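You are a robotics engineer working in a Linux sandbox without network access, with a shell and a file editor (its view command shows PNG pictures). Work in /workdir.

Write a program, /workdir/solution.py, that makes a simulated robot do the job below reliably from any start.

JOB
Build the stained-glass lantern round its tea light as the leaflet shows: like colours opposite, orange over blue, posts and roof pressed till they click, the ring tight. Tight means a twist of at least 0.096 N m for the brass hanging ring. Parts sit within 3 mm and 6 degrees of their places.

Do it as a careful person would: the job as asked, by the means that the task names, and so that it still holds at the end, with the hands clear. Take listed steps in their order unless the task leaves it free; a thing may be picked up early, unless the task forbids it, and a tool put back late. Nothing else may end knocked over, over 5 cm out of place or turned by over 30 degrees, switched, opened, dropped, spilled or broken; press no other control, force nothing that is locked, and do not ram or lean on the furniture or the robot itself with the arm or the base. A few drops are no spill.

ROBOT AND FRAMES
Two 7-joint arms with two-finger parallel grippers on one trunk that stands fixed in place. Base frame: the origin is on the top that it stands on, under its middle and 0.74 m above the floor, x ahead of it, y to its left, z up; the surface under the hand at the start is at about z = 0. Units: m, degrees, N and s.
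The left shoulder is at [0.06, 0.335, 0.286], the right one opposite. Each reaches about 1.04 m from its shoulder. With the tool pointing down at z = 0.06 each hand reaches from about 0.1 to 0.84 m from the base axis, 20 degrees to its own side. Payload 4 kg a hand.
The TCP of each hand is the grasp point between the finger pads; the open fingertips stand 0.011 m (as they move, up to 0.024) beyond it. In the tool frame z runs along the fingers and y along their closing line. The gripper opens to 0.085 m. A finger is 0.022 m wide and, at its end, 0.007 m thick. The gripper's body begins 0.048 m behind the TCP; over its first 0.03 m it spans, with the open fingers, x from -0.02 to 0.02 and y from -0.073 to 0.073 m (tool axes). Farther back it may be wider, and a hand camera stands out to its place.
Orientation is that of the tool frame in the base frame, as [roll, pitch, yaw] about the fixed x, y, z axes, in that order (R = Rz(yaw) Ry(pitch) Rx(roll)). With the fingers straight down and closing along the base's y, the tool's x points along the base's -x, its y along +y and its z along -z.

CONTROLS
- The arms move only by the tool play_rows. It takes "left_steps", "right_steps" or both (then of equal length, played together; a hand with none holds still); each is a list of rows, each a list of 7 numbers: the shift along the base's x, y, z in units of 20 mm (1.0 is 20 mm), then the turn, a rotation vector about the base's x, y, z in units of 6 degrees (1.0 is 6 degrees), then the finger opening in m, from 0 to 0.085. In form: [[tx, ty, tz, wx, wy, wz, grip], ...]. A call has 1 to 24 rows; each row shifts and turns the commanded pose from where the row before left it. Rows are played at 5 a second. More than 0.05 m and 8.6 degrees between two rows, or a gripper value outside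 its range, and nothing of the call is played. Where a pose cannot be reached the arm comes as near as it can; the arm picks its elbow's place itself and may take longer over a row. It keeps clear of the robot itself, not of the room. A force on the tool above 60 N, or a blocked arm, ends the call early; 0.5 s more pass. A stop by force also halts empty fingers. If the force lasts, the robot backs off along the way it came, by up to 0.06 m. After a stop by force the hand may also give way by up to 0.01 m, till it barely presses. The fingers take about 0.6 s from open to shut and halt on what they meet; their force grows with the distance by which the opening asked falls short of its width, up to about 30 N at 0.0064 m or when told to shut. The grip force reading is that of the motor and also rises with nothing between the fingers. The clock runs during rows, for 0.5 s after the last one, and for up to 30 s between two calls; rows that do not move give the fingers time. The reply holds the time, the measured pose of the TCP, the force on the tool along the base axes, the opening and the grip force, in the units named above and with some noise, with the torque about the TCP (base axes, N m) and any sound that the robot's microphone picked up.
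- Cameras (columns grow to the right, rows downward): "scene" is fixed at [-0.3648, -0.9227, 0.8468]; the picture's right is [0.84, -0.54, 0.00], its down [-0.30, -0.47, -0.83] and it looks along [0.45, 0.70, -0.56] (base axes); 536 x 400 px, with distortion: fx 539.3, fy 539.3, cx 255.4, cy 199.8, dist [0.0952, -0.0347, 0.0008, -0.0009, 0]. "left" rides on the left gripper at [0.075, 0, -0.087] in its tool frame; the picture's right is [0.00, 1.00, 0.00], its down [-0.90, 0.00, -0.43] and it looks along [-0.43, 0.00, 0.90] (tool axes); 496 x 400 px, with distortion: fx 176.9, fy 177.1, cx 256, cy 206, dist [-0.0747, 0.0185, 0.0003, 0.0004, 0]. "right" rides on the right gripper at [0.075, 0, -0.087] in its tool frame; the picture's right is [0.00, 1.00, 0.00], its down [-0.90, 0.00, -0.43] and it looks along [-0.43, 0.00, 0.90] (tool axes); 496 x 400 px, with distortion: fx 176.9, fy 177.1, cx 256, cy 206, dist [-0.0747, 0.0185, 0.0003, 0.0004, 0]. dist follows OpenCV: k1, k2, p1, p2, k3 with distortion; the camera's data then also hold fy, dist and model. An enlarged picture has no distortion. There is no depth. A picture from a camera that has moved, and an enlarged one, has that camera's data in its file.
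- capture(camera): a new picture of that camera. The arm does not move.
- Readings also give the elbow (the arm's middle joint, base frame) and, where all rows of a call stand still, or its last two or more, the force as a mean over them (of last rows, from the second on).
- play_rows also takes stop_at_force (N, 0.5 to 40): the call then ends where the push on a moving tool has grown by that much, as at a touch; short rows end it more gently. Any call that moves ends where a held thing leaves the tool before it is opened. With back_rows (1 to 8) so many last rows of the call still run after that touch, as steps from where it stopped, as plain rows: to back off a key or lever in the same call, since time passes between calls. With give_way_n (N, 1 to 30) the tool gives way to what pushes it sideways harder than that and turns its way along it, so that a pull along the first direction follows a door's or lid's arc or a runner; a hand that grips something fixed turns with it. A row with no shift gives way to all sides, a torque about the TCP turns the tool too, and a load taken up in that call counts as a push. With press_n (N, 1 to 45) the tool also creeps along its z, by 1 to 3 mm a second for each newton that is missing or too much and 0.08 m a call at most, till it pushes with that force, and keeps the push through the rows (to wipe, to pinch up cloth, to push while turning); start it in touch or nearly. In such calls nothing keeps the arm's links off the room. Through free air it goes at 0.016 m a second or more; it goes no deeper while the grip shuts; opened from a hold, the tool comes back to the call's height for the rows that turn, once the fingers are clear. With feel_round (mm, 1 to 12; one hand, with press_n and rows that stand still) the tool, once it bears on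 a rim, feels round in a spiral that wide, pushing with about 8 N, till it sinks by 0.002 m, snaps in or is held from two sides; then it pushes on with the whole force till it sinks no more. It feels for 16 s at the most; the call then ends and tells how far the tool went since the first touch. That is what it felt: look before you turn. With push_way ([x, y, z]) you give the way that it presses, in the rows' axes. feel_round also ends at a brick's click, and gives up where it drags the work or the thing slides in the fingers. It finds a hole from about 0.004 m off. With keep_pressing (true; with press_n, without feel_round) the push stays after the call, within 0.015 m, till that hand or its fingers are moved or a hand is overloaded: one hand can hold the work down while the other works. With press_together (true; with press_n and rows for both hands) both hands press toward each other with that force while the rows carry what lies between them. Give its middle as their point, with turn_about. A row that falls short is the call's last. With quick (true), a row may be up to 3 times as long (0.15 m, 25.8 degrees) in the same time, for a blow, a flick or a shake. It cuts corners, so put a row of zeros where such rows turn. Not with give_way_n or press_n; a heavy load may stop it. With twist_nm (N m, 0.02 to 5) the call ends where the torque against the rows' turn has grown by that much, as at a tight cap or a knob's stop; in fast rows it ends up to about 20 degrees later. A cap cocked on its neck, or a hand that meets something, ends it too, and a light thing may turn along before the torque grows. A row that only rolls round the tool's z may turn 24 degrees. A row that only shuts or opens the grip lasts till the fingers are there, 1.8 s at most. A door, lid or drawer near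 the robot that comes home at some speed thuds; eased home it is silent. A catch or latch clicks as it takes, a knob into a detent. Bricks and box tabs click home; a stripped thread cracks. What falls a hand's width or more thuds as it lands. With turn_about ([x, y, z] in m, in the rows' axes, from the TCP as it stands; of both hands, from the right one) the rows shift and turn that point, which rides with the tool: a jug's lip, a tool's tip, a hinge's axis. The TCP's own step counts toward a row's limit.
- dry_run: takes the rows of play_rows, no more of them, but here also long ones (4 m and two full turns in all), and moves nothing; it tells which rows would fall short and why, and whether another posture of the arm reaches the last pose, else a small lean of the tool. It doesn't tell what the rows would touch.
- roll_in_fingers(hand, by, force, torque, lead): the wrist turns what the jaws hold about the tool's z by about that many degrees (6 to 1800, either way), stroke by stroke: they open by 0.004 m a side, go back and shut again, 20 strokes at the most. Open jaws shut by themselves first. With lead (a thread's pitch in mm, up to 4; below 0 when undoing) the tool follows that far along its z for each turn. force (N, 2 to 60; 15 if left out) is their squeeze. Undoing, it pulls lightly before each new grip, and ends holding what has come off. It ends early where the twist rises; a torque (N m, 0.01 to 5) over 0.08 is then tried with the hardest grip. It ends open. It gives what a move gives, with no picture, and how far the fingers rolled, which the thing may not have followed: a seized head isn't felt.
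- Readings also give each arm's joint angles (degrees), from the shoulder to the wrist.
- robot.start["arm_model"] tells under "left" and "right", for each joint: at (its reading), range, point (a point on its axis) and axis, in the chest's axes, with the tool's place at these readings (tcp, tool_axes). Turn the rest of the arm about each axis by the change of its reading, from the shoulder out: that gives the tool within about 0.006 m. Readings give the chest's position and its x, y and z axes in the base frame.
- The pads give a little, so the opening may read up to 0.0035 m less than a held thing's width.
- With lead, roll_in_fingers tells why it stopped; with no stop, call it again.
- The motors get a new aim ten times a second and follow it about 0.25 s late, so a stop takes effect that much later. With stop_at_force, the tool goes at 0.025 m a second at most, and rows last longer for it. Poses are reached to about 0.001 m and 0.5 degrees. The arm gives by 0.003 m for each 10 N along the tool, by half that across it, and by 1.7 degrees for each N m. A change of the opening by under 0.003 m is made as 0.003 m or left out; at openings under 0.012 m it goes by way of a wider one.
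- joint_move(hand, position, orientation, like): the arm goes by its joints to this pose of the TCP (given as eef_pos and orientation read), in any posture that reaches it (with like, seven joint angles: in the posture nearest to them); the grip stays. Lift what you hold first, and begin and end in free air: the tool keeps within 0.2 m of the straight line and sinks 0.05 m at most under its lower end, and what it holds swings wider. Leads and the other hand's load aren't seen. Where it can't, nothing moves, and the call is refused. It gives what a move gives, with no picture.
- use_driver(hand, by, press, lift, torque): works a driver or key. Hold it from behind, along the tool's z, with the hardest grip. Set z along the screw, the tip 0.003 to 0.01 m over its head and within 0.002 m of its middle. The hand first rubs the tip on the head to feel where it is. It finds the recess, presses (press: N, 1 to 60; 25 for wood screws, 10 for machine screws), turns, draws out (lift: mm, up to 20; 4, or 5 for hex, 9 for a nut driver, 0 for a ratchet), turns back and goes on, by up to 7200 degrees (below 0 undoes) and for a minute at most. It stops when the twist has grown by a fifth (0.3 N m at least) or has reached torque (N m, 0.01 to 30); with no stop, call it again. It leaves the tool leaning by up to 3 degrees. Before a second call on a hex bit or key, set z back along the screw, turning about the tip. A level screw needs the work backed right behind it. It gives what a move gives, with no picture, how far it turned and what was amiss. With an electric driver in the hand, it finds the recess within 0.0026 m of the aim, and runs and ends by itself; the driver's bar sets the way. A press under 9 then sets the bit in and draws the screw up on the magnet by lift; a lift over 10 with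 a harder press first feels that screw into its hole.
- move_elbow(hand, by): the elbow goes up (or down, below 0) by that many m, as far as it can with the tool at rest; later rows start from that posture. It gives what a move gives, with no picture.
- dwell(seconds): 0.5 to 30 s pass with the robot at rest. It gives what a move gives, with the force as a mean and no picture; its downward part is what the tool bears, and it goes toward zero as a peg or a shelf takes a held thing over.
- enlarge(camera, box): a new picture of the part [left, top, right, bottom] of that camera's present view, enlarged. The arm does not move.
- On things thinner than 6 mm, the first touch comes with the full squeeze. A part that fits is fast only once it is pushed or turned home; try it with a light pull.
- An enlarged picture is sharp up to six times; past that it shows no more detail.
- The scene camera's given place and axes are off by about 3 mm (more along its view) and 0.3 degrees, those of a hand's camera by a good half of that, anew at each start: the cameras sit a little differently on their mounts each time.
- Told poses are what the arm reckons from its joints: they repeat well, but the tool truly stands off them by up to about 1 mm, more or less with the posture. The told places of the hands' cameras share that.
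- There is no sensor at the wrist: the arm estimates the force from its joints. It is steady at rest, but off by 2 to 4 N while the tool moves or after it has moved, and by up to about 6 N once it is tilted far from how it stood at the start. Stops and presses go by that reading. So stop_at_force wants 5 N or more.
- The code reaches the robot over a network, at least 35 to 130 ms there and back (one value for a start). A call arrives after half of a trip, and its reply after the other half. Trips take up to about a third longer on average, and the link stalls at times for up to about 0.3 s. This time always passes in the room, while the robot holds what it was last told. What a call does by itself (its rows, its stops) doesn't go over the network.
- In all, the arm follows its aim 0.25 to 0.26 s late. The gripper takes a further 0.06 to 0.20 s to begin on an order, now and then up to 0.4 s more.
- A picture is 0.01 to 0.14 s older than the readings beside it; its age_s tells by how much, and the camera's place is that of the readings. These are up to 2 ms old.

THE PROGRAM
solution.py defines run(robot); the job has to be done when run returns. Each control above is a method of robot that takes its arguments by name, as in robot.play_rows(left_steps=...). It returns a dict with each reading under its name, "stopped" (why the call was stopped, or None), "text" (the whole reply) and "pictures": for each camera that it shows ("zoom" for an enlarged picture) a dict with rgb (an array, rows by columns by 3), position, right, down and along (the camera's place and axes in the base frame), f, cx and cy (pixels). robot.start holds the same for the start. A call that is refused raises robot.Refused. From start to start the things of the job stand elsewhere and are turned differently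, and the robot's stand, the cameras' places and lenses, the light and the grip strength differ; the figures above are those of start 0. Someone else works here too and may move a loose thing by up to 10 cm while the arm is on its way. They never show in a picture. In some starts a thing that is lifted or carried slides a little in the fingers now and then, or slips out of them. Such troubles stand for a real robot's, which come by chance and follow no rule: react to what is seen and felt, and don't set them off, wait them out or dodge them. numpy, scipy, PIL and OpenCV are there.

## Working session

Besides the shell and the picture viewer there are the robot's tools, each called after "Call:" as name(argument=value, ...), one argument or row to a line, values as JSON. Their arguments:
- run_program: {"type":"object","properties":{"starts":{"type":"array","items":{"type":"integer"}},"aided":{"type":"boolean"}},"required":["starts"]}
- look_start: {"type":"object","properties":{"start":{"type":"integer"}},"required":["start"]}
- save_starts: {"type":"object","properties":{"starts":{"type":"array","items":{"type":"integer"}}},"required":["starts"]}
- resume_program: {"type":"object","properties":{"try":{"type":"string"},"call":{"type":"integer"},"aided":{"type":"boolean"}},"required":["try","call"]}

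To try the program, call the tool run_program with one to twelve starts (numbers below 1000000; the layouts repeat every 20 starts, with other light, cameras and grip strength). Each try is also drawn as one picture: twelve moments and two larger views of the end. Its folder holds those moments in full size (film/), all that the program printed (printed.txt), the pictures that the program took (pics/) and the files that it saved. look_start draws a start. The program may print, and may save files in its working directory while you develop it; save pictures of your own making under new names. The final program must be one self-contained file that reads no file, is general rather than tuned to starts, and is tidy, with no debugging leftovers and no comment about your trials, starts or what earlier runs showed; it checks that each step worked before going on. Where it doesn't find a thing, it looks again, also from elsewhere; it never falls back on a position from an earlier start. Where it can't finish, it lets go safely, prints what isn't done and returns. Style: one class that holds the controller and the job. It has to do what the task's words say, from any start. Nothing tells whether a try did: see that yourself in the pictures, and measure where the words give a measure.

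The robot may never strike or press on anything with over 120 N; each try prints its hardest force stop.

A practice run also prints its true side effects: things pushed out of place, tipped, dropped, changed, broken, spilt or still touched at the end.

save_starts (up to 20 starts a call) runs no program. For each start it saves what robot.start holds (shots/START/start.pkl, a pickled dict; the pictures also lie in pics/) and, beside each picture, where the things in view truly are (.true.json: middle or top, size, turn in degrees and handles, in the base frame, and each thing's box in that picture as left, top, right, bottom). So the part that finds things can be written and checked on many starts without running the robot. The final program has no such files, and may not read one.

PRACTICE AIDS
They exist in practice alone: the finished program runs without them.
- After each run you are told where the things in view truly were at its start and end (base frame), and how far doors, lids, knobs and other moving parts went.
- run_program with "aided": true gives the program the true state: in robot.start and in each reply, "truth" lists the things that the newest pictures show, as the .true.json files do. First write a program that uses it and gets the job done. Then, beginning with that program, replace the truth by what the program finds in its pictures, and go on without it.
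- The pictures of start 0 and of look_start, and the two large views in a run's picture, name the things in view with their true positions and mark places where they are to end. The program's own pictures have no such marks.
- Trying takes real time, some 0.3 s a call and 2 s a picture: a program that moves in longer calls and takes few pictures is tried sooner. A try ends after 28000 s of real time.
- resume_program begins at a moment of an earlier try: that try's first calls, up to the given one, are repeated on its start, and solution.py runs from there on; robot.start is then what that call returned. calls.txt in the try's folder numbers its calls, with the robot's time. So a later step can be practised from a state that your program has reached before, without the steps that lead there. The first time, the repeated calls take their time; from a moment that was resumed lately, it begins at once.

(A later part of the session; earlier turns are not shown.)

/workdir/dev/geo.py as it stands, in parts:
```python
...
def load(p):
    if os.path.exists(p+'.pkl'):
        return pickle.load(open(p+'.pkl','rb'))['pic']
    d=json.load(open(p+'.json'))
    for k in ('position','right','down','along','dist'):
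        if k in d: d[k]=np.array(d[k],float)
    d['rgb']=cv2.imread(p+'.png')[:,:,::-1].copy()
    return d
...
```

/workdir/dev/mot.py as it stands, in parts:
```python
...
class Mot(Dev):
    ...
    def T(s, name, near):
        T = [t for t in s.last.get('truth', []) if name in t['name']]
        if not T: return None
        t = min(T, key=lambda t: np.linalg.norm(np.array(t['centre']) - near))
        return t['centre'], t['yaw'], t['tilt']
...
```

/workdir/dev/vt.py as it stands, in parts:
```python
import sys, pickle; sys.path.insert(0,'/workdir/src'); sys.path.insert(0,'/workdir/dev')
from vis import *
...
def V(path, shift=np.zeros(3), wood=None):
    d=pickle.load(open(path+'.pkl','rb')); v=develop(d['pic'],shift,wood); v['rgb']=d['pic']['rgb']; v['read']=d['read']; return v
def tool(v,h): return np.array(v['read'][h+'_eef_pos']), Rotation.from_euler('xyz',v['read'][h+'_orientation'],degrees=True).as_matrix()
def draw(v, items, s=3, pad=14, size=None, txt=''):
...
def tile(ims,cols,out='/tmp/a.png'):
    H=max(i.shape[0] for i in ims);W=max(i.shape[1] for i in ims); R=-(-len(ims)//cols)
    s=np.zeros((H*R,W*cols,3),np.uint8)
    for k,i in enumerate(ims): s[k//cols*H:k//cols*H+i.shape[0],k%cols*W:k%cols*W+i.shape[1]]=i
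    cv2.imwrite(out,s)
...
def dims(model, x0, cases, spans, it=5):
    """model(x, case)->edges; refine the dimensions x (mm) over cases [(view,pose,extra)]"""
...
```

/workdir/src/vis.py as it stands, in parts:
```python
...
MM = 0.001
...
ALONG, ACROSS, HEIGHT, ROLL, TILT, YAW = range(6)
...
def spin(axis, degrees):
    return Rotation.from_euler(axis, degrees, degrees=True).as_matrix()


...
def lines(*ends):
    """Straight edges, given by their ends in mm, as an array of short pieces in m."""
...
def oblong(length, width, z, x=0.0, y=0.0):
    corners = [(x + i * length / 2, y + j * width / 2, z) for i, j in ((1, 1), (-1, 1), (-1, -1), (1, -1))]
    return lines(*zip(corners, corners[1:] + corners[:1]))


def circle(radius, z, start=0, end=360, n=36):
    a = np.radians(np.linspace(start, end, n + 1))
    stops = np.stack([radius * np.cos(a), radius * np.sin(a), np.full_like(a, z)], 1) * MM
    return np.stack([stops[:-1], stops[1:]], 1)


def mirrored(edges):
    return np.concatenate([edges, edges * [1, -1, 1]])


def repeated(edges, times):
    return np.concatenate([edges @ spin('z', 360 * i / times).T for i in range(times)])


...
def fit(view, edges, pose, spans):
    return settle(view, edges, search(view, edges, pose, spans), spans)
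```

View /tmp/a.png

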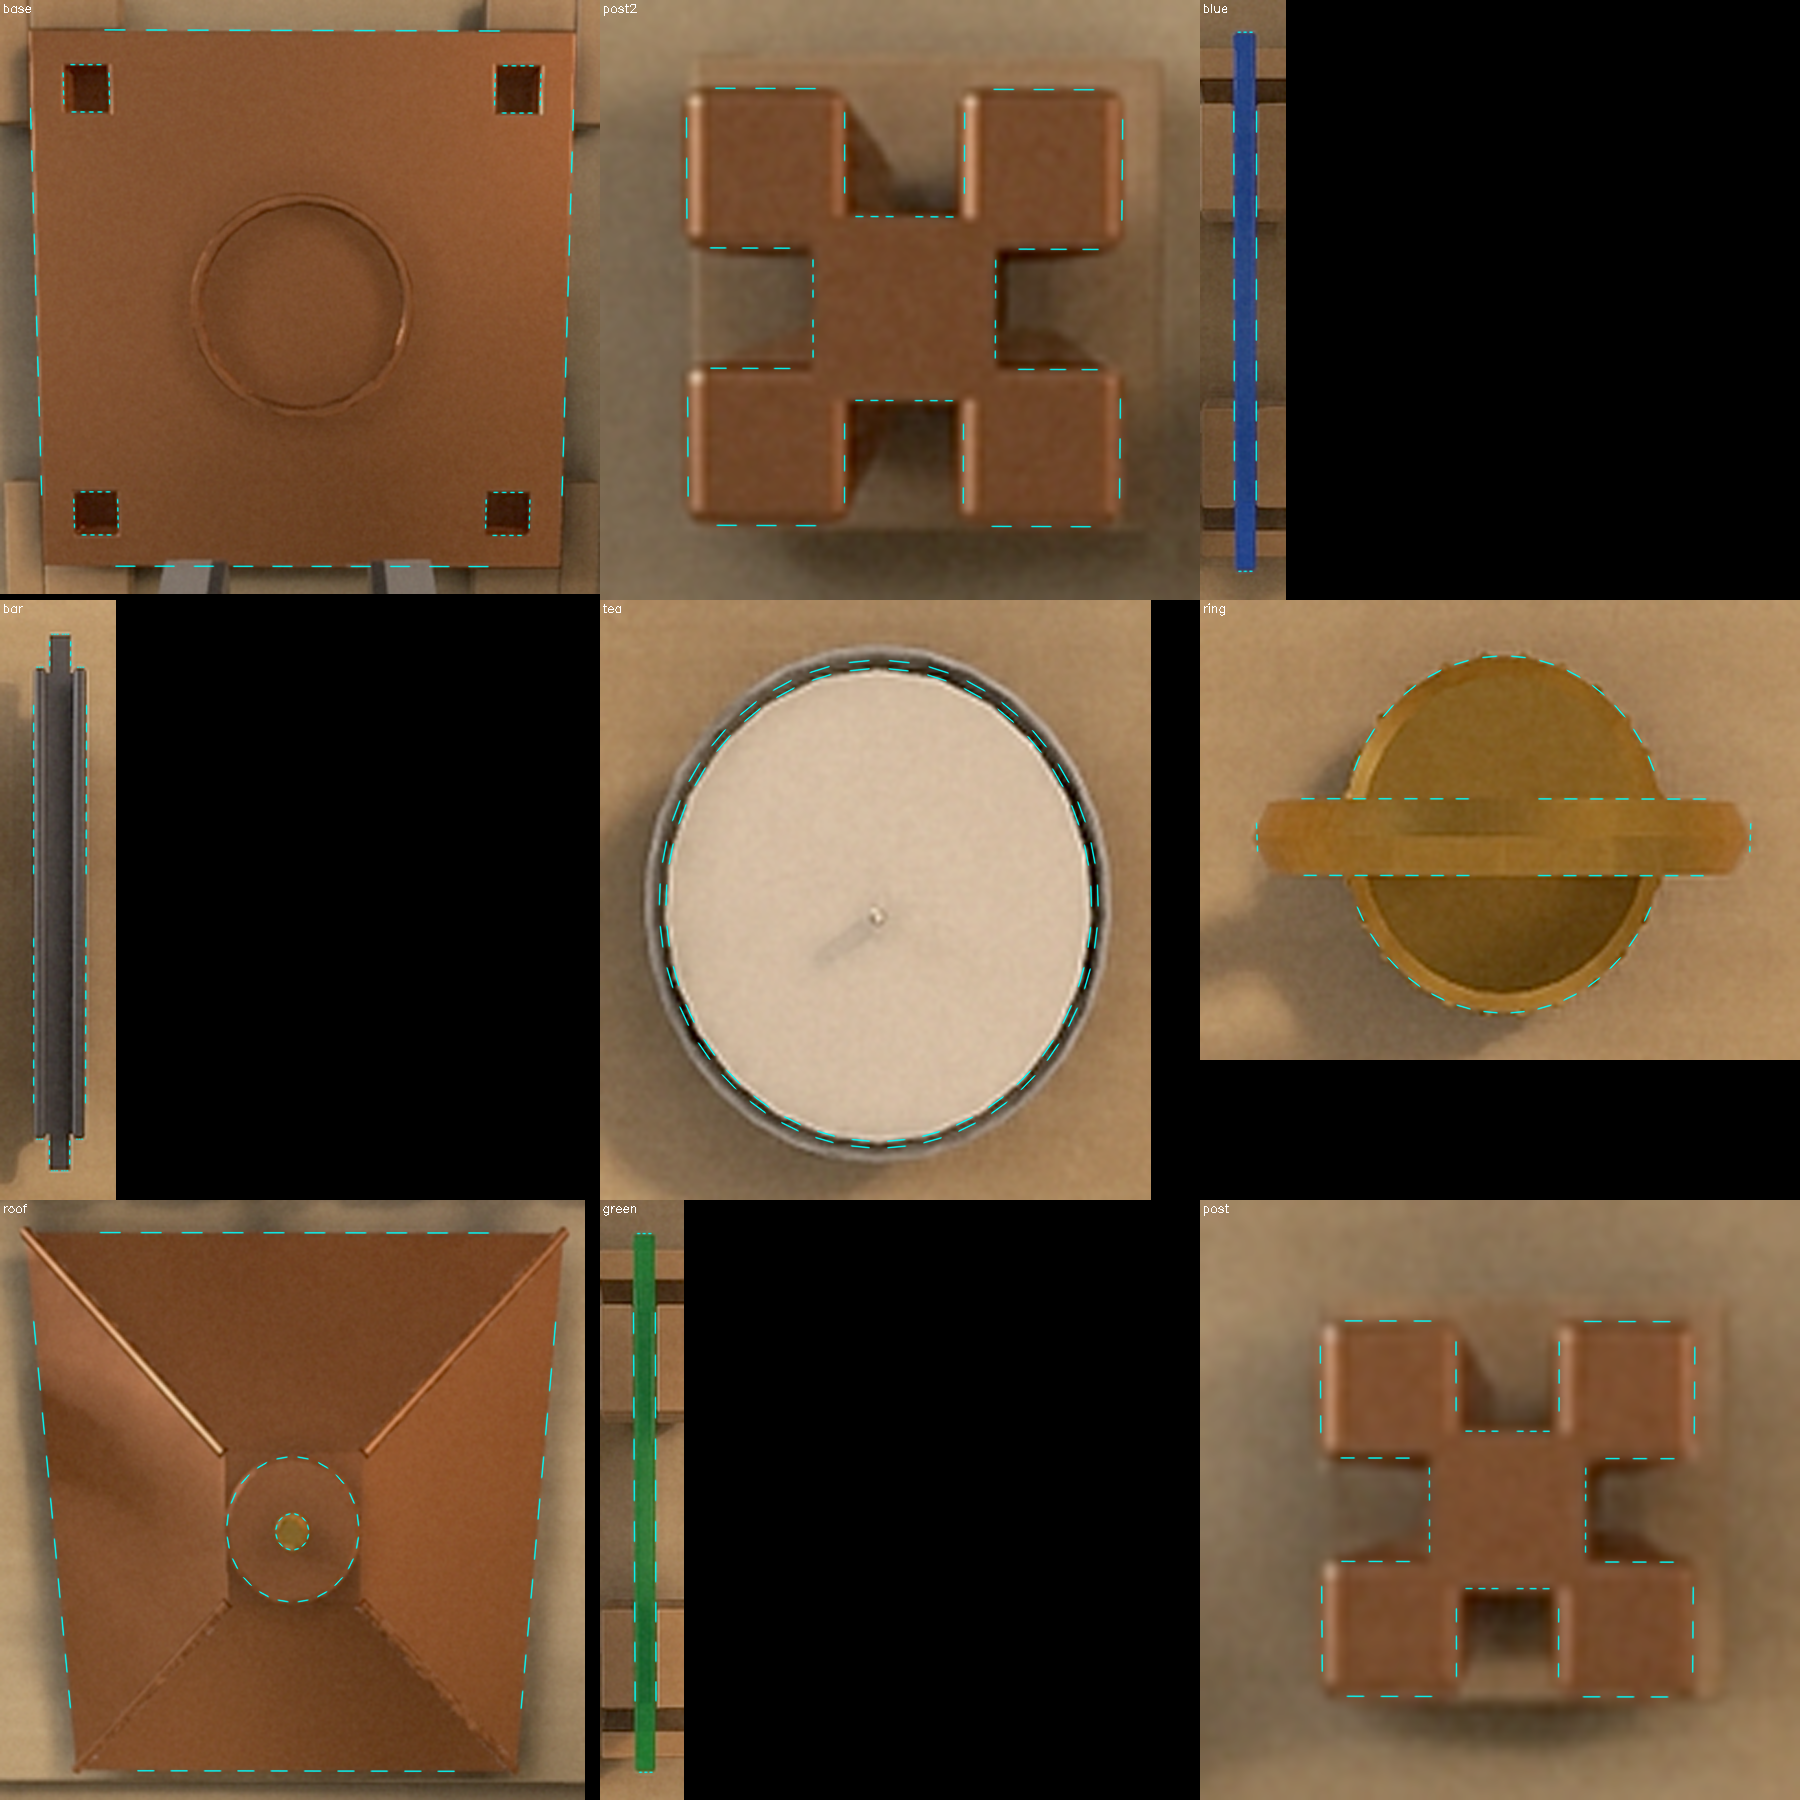

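```bash
cd /workdir; cat > /tmp/t3.py <<'E'
import sys; sys.path.insert(0,'/workdir/dev')
from vt import *
def base(x,c): return np.concatenate([oblong(x[0],x[0],0),repeated(oblong(x[1],x[1],0,42,42),4)])
def post(x,c): return repeated(mirrored(lines(((x[0],x[1],112),(x[0],x[0],112)),((x[0],x[1],112),(x[2],x[1],112)),((x[2],0,112),(x[2],x[1],112)))),4)
def pane(x,c): return oblong(x[0],x[1],c)
def bar(x,c): return repeated(mirrored(lines(((0,x[0],10),(32,x[0],10)),((x[1],0,6),(x[1],x[2],6)),((x[3],x[2],6),(x[1],x[2],6)),((x[3],2.1,10),(x[3],3.5,10)))),2)
def tea(x,c): return circle(x[0],15)
def ring(x,c): return np.concatenate([repeated(circle(x[0],12,20,160,14),2),repeated(np.concatenate([mirrored(lines(((0,x[1],26),(14,x[1],26)))),lines(((x[2],-1.2,26),(x[2],1.2,26)))]),2)])
def roof(x,c): return np.concatenate([oblong(x[0],x[0],x[1]),circle(13,48,n=20),circle(x[2],56,n=12)])
I=np.eye(3); D=pickle.load(open('/tmp/D.pkl','rb'))
L=[('base','right',base([106,9],0),[.231,-.05,.029],I),('post2','right',post([7.9,2.17,3.3],0),[.217,-.425,.017],I),('post','right',post([7.9,2.17,3.3],0),[.273,-.365,.017],I),('orange','right',pane([76,3],40),[.213,-.21,.015],I),('roof','right',roof([113,5.4,3.1],0),[.324,-.24,.015],I),
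('blue','left',pane([76,3],60),[.213,.11,.015],I),('green','left',pane([76,3],60),[.213,.2,.015],I),('bar','left',bar([3.6,38,1.5,32.7],0),[.213,.285,.023],I),('tea','left',tea([17.3],0),[.32,.2,.015],I),('ring','left',ring([10.4,2,14.6],0),[.32,.28,.015],spin('z',90))]
for s in range(101,107):
    A=[];B=[];M=[]
    for nm,h,E,o,Q in L:
        v=V(f'runs/010_start{s}/{nm}'); T=tool(v,h); v0=V(f'runs/010_start{s}/tips_{h}'); T0=tool(v0,h)
        m0=T0[1].T@(v0['eye']-T0[0]); m=T[1].T@(v['eye']-T[0])
        v['eye']=v['eye']-T[1]@(D[s,h]-np.array([-1.39,0,2.12])*MM)
        p,q=fit(v,E,(np.array(o),Q),{ALONG:3*MM,ACROSS:3*MM,YAW:3}); A.append((p[0]-o)[:2]*1000); M.append((T[1]@(m-m0))*1000)
    A=np.array(A);M=np.array(M);B=A-M[:,:2]
    print(s); print(' cam x',A[:,0],' y',A[:,1]); print(' dif x',M[:,0],' y',M[:,1]); print('  sd cam',A[:5].std(0),A[5:].std(0),' sd tcp',B[:5].std(0),B[5:].std(0))
E
python3 /tmp/t3.py; python3 - <<'E'
import pickle
d=pickle.load(open('/workdir/runs/010_start101/base.pkl','rb')); print(d['read']['text'][:1500]); print(d['read'].keys())
E
```

```text
101
 cam x [-0.31 -0.31 -0.14  0.35  0.34  0.37  0.14  0.1   0.12  0.25]  y [-0.43 -0.26 -0.46 -0.25 -0.6  -0.19 -0.34 -0.25 -0.4  -0.41]
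 dif x [ 0.1   0.08 -0.    0.25 -0.2   0.16  0.26  0.45  0.02  0.17]  y [ 0.01  0.11  0.39 -0.12 -0.18 -0.25 -0.3  -0.27 -0.17 -0.42]
  sd cam [0.3  0.13] [0.1  0.09]  sd tcp [0.35 0.23] [0.2 0.1]
102
 cam x [-1.18 -0.41 -0.22 -0.21 -0.84 -0.08  0.02  0.    0.42  0.14]  y [-0.31 -0.44 -0.42 -0.54 -0.77  0.37  0.41  0.19  0.8   0.66]
 dif x [ 0.23  0.3   0.31  0.6   0.17 -0.04  0.18  0.07  0.25 -0.15]  y [-0.3   0.01  0.06 -0.25  0.09  0.26  0.47  0.05  0.65  0.4 ]
  sd cam [0.38 0.15] [0.18 0.22]  sd tcp [0.3  0.28] [0.16 0.1 ]
103
 cam x [-1.25 -0.5  -0.29 -0.45  0.31 -0.57 -0.59 -0.74 -0.65 -0.47]  y [-0.23 -0.16 -0.09 -0.02 -0.5   0.41  0.25  0.23  0.3   0.11]
 dif x [-0.19 -0.03 -0.23  0.25 -0.47 -0.08 -0.18  0.02 -0.27  0.18]  y [-0.33  0.08 -0.12  0.13 -0.39  0.15  0.6   0.4   0.18  0.11]
  sd cam [0.5  0.17] [0.09 0.1 ]  sd tcp [0.63 0.12] [0.14 0.22]
104
 cam x [-1.29  0.1  -0.21  0.01  0.11 -0.38 -0.05 -0.53  0.05  0.13]  y [-0.33 -0.36 -0.27  0.05 -0.31 -0.48 -0.46 -0.57 -0.49 -0.42]
 dif x [-0.2  -0.04 -0.13 -0.16 -0.34 -0.17  0.35 -0.15 -0.12 -0.07]  y [-0.54 -0.4  -0.04 -0.07 -0.43 -0.01  0.05 -0.29 -0.17  0.06]
  sd cam [0.53 0.15] [0.25 0.05]  sd tcp [0.53 0.15] [0.26 0.09]
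105
 cam x [-0.87 -0.05 -0.15 -0.22  0.56 -0.31 -0.01 -0.11  0.1   0.3 ]  y [ 0.26  0.49  0.65  0.04  0.53  0.14 -0.29  0.3  -0.08  0.  ]
 dif x [-0.51 -0.22 -0.02 -0.55 -0.57 -0.13  0.06  0.05  0.    0.16]  y [ 0.1   0.47  0.85 -0.09  0.38  0.45  0.15  0.15  0.22  0.12]
  sd cam [0.46 0.22] [0.2 0.2]  sd tcp [0.51 0.14] [0.13 0.21]
106
 cam x [-0.53  0.46  0.28  0.42  0.75 -0.65 -0.58 -0.87 -0.33 -0.21]  y [-0.28  0.02 -0.    0.3   0.14  0.44  0.47  0.06  0.44  0.26]
 dif x [ 0.7   1.13  0.94  0.99  0.74 -0.24 -0.21 -0.35 -0.36 -0.31]  y [-0.04  0.47  0.99  0.89  0.74  0.42  0.16  0.02  0.26 -0.09]
  sd cam [0.43 0.19] [0.23 0.16]  sd tcp [0.4  0.24] [0.25 0.13]
t: 13.0
left_eef_pos: [0.2572, 0.2004, 0.1345]
left_orientation: [179.9, -18.0, -180.0]
left_wrist_force: [-0.3, 1.8, -0.1]
left_torque: [-0.22, 0.06, -0.13]
left_opening: 0.0161
left_finger_force: 0.0
left_joint angles: [-4.9, 23.6, -36.9, 124.3, 5.9, 52.3, 144.2]
left_elbow: [0.2239, 0.3509, 0.673]
right_eef_pos: [0.2748, -0.0501, 0.1544]
right_orientation: [179.8, -18.1, -180.0]
right_wrist_force: [-1.6, -0.2, 0.1]
right_torque: [0.05, -0.33, -0.05]
right_opening: 0.0156
right_finger_force: 0.1
right_joint angles: [2.5, 43.1, -63.3, 105.0, 24.2, 64.4, 106.0]
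right_elbow: [0.343, -0.3271, 0.5971]
left joints allow a turn about the tool's z of: [120.0, -360.0]
right joints allow a turn about the tool's z of: [360.0, -120.0]
chest position: [0.0002, -0.0, 0.2858]
chest axes: [[1.0, 0.0001, 0.0], [-0.0001, 1.0, 0.0], [0.0, 0.0, 1.0]]
dict_keys(['stopped', 'text', 't', 'left_eef_pos', 'left_orientation', 'left_wrist_force', 'left_torque', 'left_opening', 'left_finger_force', 'left_joint angles', 'left_elbow', 'right_eef_pos', 'right_orientation', 'right_wrist_force', 'right_torque', 'right_opening', 'right_finger_force', 'right_joint angles', 'right_elbow', "left joints allow a turn about the tool's z of", "right joints allow a turn about the tool's z of", 'chest position', 'chest axes', 'truth'])
```

```bash
cd /workdir; cat > /tmp/t4.py <<'E'
import sys; sys.path.insert(0,'/workdir/dev')
from vt import *
def pads(w):
    y=w/2-0.1
    return mirrored(lines(((-6,y,23.6),(7,y,23.6)),((11,y+6.7,21),(11,y+6.7,-11)),((10.2,y+.5,22.1),(10.2,y+6.4,22.1)), ((11,y+1.7,19),(11,y+1.7,-12)),((11,y+1.5,-13.15),(11,y+6.5,-13.15))))
D={}
for h,n,w in (('left','runs/011_start0/s1',42),('left','runs/007_start0/tall0_over',2.9),('left','runs/007_start0/bar0_over',7.3),('left','runs/008_start0/ring_over',21),('right','runs/007_start0/post0_over',16.1),('right','runs/007_start0/short0_over',2.9)):
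    v=V(n); T=tool(v,h); p,q=fit(v,pads(w),T,{ALONG:4*MM,ACROSS:4*MM,HEIGHT:6*MM}); d=T[1].T@(p[0]-T[0]); m=T[1].T@(v['eye']-T[0])-d
    print(h,n,d*1000,m*1000,q); D.setdefault(h,[]).append(m)
M={'left':np.mean(D['left'][1:],0),'right':np.mean(D['right'],0)}; pickle.dump(M,open('/tmp/M0.pkl','wb'))
def W(n,h):
    v=V(n); T=tool(v,h); v['eye']=T[0]+T[1]@M[h]; return v,T
# roof heights
def roof(x,c): return np.concatenate([oblong(x[0],x[0],x[1]),circle(x[5],x[3],n=20),circle(x[2],x[4],-80,80,n=8),oblong(28,28,x[6])])
cases=[]
for n,z in (('roof_look',.015),('roof_after',.1274)):
    v,T=W('runs/008_start0/'+n,'right'); cases.append((v,(np.array([.324,-.24,z] if z<.1 else [.231,-.05,z]),np.eye(3))))
x,P=dims(roof,[114,6,3,54,62,13,36],cases,{ALONG:3*MM,ACROSS:3*MM,YAW:3},6); print([p[0]*1000 for p in P])
ims=[draw(c[0],[(roof(x,0),p)],size=(900,800)) for c,p in zip(cases,P)]
v,T=W('runs/008_start0/ring_over','left'); print(T, v['read']['left_opening'])
E=np.concatenate([circle(13,54,n=20),circle(3,54,n=12),circle(3,60,n=12),oblong(28,28,36),oblong(114,114,6)])
ims.append(draw(v,[(E,(np.array([.231,-.05,.1274]),np.eye(3)))],size=(900,800)))
v=V('runs/012_start0/v0'); T=tool(v,'right'); v['eye']=T[0]+T[1]@M['right']
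ims.append(draw(v,[(E[:-40],(np.array([.231,-.05,.1274]),np.eye(3)))],size=(900,800),pad=60))
tile(ims,2)
E
python3 /tmp/t4.py
```

```text
left runs/011_start0/s1 [-0.98  1.98 -0.82] [ 76.33  -1.83 -86.32] 0.7622640509949802
left runs/007_start0/tall0_over [-4.58  1.48  5.12] [ 79.92  -1.7  -92.  ] 0.6645227089494312
left runs/007_start0/bar0_over [-4.83  1.61  5.31] [ 79.97  -1.66 -92.51] 0.6415983446142808
left runs/008_start0/ring_over [-3.11  1.43  3.38] [ 78.41  -1.66 -90.41] 0.6588660386607019
right runs/007_start0/post0_over [-0.67  0.52  3.06] [ 75.5    0.06 -90.28] 0.6500706301676639
right runs/007_start0/short0_over [-1.96  0.47  4.94] [ 77.2   -0.04 -92.32] 0.6451775436921796
dims [114.09   7.74   2.99  53.32  61.82  13.01  35.91] q [0.56 0.46]
[array([ 322.75, -240.54,   15.  ]), array([229.07, -50.34, 127.4 ])]
(array([ 0.23, -0.05,  0.24]), array([[-0., -1., -0.],
       [-1.,  0., -0.],
       [ 0., -0., -1.]])) 0.0209
```

View /tmp/a.png

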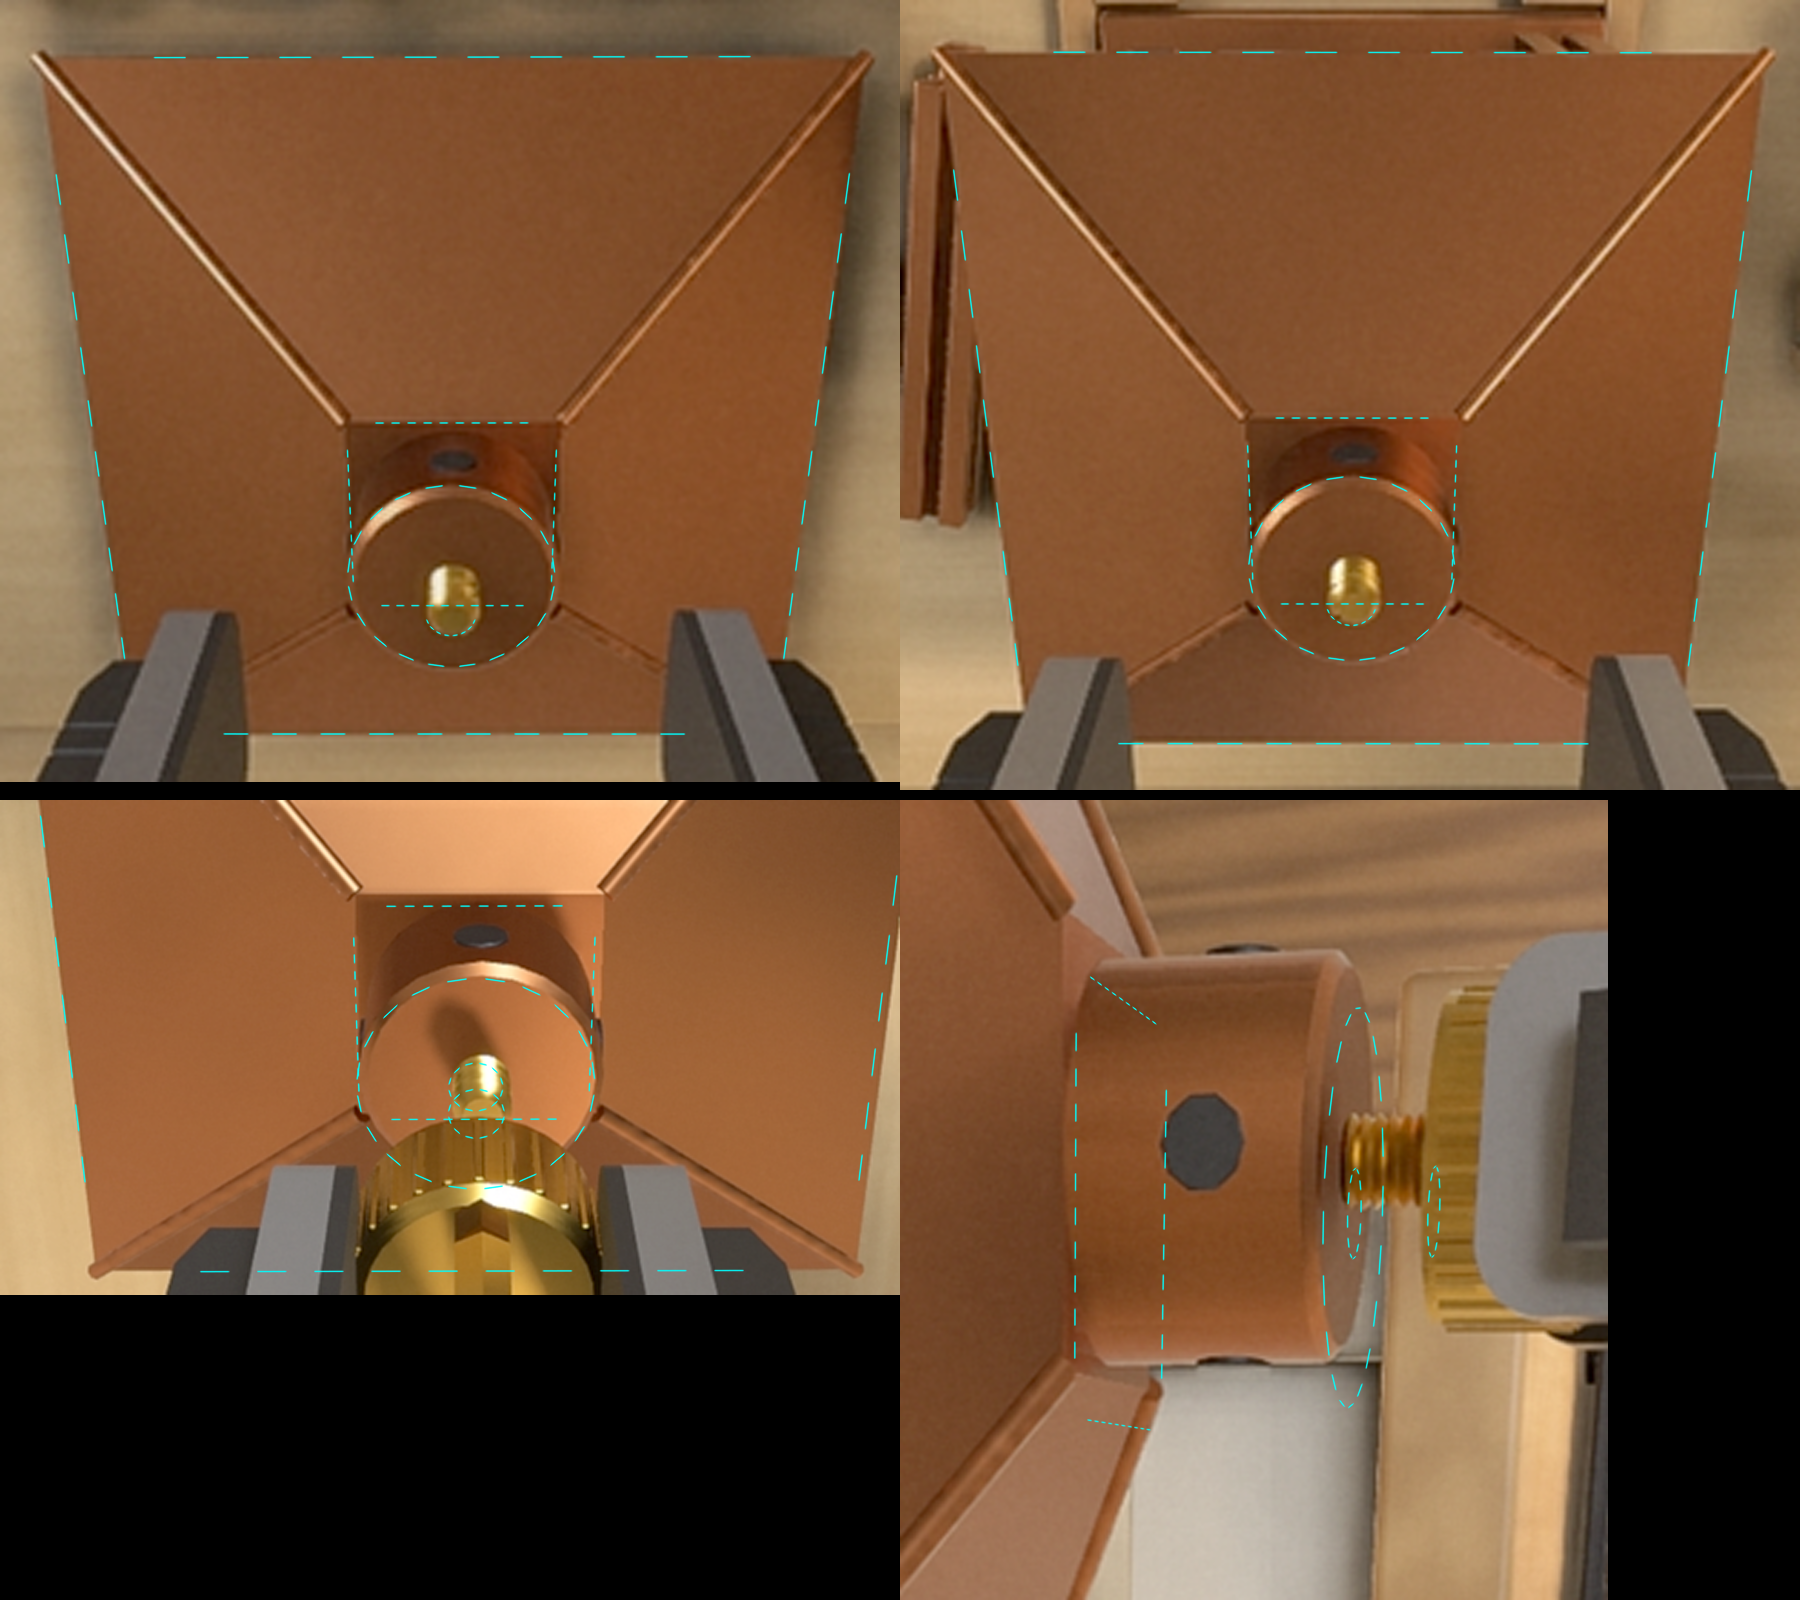

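```bash
cd /workdir; ls; ls dev src runs; cat src/vis.py
```

```text
dev
pics
runs
shots
solution.py
src
start0
dev:
base.py
e1.py
e2.py
e3.py
e4.py
e5.py
e6.py
e7.py
e8.py
e9.py
geo.py
mot.py
sheet.py
vt.py

runs:
002_start1
003_start0
004_start0
005_start0
006_start0
007_start0
008_start0
009_start0
010_start101
010_start102
010_start103
010_start104
010_start105
010_start106
011_start0
012_start0

src:
vis.py
import cv2
import numpy as np
from scipy.spatial.transform import Rotation

MM = 0.001
UP = np.array([0.0, 0.0, 1.0])
ALONG, ACROSS, HEIGHT, ROLL, TILT, YAW = range(6)


# ---------------------------------------------------------------- geometry

def spin(axis, degrees):
    return Rotation.from_euler(axis, degrees, degrees=True).as_matrix()


def heading(axes):
    return np.degrees(np.arctan2(axes[1, 0], axes[0, 0]))


def wrap(degrees, period):
    return (degrees + period / 2) % period - period / 2


def lines(*ends):
    """Straight edges, given by their ends in mm, as an array of short pieces in m."""
    pieces = []
    for a, b in np.array(ends, float) * MM:
        n = int(np.clip(np.linalg.norm(b - a) / (2 * MM), 3, 10))
        stops = a + np.linspace(0.12, 0.88, n + 1)[:, None] * (b - a)
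        pieces += list(zip(stops[:-1], stops[1:]))
    return np.array(pieces)


def oblong(length, width, z, x=0.0, y=0.0):
    corners = [(x + i * length / 2, y + j * width / 2, z) for i, j in ((1, 1), (-1, 1), (-1, -1), (1, -1))]
    return lines(*zip(corners, corners[1:] + corners[:1]))


def circle(radius, z, start=0, end=360, n=36):
    a = np.radians(np.linspace(start, end, n + 1))
    stops = np.stack([radius * np.cos(a), radius * np.sin(a), np.full_like(a, z)], 1) * MM
    return np.stack([stops[:-1], stops[1:]], 1)


def mirrored(edges):
    return np.concatenate([edges, edges * [1, -1, 1]])


def repeated(edges, times):
    return np.concatenate([edges @ spin('z', 360 * i / times).T for i in range(times)])


# ---------------------------------------------------------------- pictures

def develop(picture, shift, wood=None):
    """A picture with its camera and the maps that the searches work on."""
    rgb = picture['rgb'].astype(np.float32)
    log = np.log(cv2.GaussianBlur(rgb, (0, 0), 0.8) + 8)
    tint = np.dstack([log[..., 0] - log[..., 1], log[..., 2] - log[..., 1], log.mean(2)])
    if wood is None:
        wood = np.median(tint[:len(tint) * 2 // 3].reshape(-1, 3), 0)
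    grey = rgb.mean(2)
    planes = np.dstack([grey, rgb[..., 0] - rgb[..., 1], rgb[..., 2] - rgb[..., 1]])
    planes = cv2.GaussianBlur(planes, (0, 0), 0.8)
    level = cv2.GaussianBlur(grey, (0, 0), 5) + 15
    gu, gv = (cv2.Sobel(planes, cv2.CV_32F, *d) / (8 * level[..., None]) for d in ((1, 0), (0, 1)))
    return {'eye': np.array(picture['position']) + shift,
            'axes': np.array([picture[k] for k in ('right', 'down', 'along')]),
            'f': picture['f'], 'centre': np.array([picture['cx'], picture['cy']]),
            'wood': wood, 'tint': tint - wood, 'planes': planes,
            'edges': np.dstack([(gu * gu).sum(2), (gu * gv).sum(2), (gv * gv).sum(2)])}


def project(view, points):
    local = (points - view['eye']) @ view['axes'].T
    return view['centre'] + view['f'] * local[..., :2] / local[..., 2:]


def on_level(view, pixels, z):
    flat = (np.asarray(pixels, float) - view['centre']) / view['f']
    rays = flat @ view['axes'][:2] + view['axes'][2]
    return view['eye'] + rays * (z - view['eye'][2]) / rays[..., 2:]


def sample(image, pixels):
    """The image at the nearest pixels; zero outside it."""
    u, v = np.rint(pixels[..., 0]).astype(int), np.rint(pixels[..., 1]).astype(int)
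    inside = (u >= 0) & (u < image.shape[1]) & (v >= 0) & (v < image.shape[0])
    return image[v * inside, u * inside] * inside[..., None]


def support(view, pixels, normals):
    """From -1 to 1: how clearly the picture has an edge at these pixels that faces these ways."""
    s = sample(view['edges'], pixels)
    nu, nv = normals[..., 0], normals[..., 1]
    across = np.maximum(s[..., 0] * nu * nu + 2 * s[..., 1] * nu * nv + s[..., 2] * nv * nv, 0)
    a, b = np.sqrt(across), np.sqrt(np.maximum(s[..., 0] + s[..., 2] - across, 0))
    return (a - b) / (a + b + 0.03)


def moved(pose, change):
    """The pose (origin, axes) shifted and turned in its own frame; m and degrees."""
    origin, axes = pose
    return origin + axes @ change[:3], axes @ Rotation.from_rotvec(np.radians(change[3:])).as_matrix()


def outline(view, edges, pose):
    """Middles, normals and half pieces of a model's edges in the picture."""
    ends = project(view, pose[0] + edges @ pose[1].T)
    half = (ends[:, 1] - ends[:, 0]) / 2
    normals = half[:, ::-1] * [1, -1] / (np.linalg.norm(half, axis=1, keepdims=True) + 1e-9)
    return ends.mean(1), normals, half


def rates(view, edges, pose, ways):
    """How the middles of the edges move in the picture with each way that the pose may change."""
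    here = outline(view, edges, pose)[0]
    return np.stack([(outline(view, edges, moved(pose, np.eye(6)[w] * 1e-4))[0] - here) / 1e-4 for w in ways], -1)


def search(view, edges, pose, spans):
    """The pose within the spans at which the picture best supports the edges."""
    ways = list(spans)
    speed = dict(zip(ways, np.linalg.norm(rates(view, edges, pose, ways), axis=1).max(0)))
    grids = {w: np.linspace(-spans[w], spans[w], 2 * int(np.ceil(spans[w] * speed[w] / 1.6)) + 1) for w in ways}
    slides = [w for w in ways if w < ROLL]
    shifts = np.stack(np.meshgrid(*(grids[w] for w in slides)), -1).reshape(-1, len(slides))
    reach = ((shifts / [spans[w] for w in slides]) ** 2).sum(1)
    turning = max((w for w in ways if w >= ROLL), default=None)
    best = (-np.inf, pose)
    for angle in grids.get(turning, [0.0]):
        turned = pose if turning is None else moved(pose, np.eye(6)[turning] * angle)
        middles, normals, _ = outline(view, edges, turned)
        pixels = middles + np.einsum('nkw,gw->gnk', rates(view, edges, turned, slides), shifts)
        score = support(view, pixels, normals).mean(1) - 0.02 * reach
        if score.max() > best[0]:
            change = np.zeros(6)
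            change[slides] = shifts[score.argmax()]
            best = (score.max(), moved(turned, change))
    return best[1]


def settle(view, edges, pose, spans):
    """Draws the edges onto the picture's to a fraction of a pixel; the pose and its support."""
    ways = list(spans)
    steps = np.arange(-3.5, 3.6, 0.5)
    done = np.zeros(len(ways))
    stiffness = np.diag([(0.5 / spans[w]) ** 2 for w in ways])
    for width in (2.0, 1.5, 1.2, 1.2):
        middles, normals, half = outline(view, edges, pose)
        grid = middles[:, None] + steps[:, None] * normals[:, None]
        profile = sum(cv2.remap(view['planes'], (grid + t * half[:, None]).astype(np.float32), None,
                                cv2.INTER_LINEAR, borderMode=cv2.BORDER_REPLICATE) for t in (-0.7, 0, 0.7))
        slope = np.linalg.norm(profile[:, 2:] - profile[:, :-2], axis=2)
        peak = np.clip((slope * np.exp(-(steps[1:-1] / width) ** 2 / 4)).argmax(1), 1, slope.shape[1] - 2)
        a, b, c = (slope[np.arange(len(peak)), peak + i] for i in (-1, 0, 1))
        miss = steps[1:-1][peak] + 0.5 * np.clip((c - a) / np.maximum(2 * (2 * b - a - c), 1e-6), -2, 2)
        trust = np.maximum(support(view, middles + miss[:, None] * normals, normals), 0) ** 2
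        gain = np.einsum('nkw,nk->nw', rates(view, edges, pose, ways), normals)
        step = np.zeros(len(ways))
        for _ in range(4):
            weight = trust / (1 + ((miss - gain @ step) / (0.5 * width)) ** 2)
            step = np.linalg.solve(gain.T @ (gain * weight[:, None]) + stiffness,
                                   gain.T @ (weight * miss) - stiffness @ done)
        done += step
        change = np.zeros(6)
        change[ways] = step
        pose = moved(pose, change)
    return pose, support(view, *outline(view, edges, pose)[:2]).mean()


def fit(view, edges, pose, spans):
    return settle(view, edges, search(view, edges, pose, spans), spans)
```

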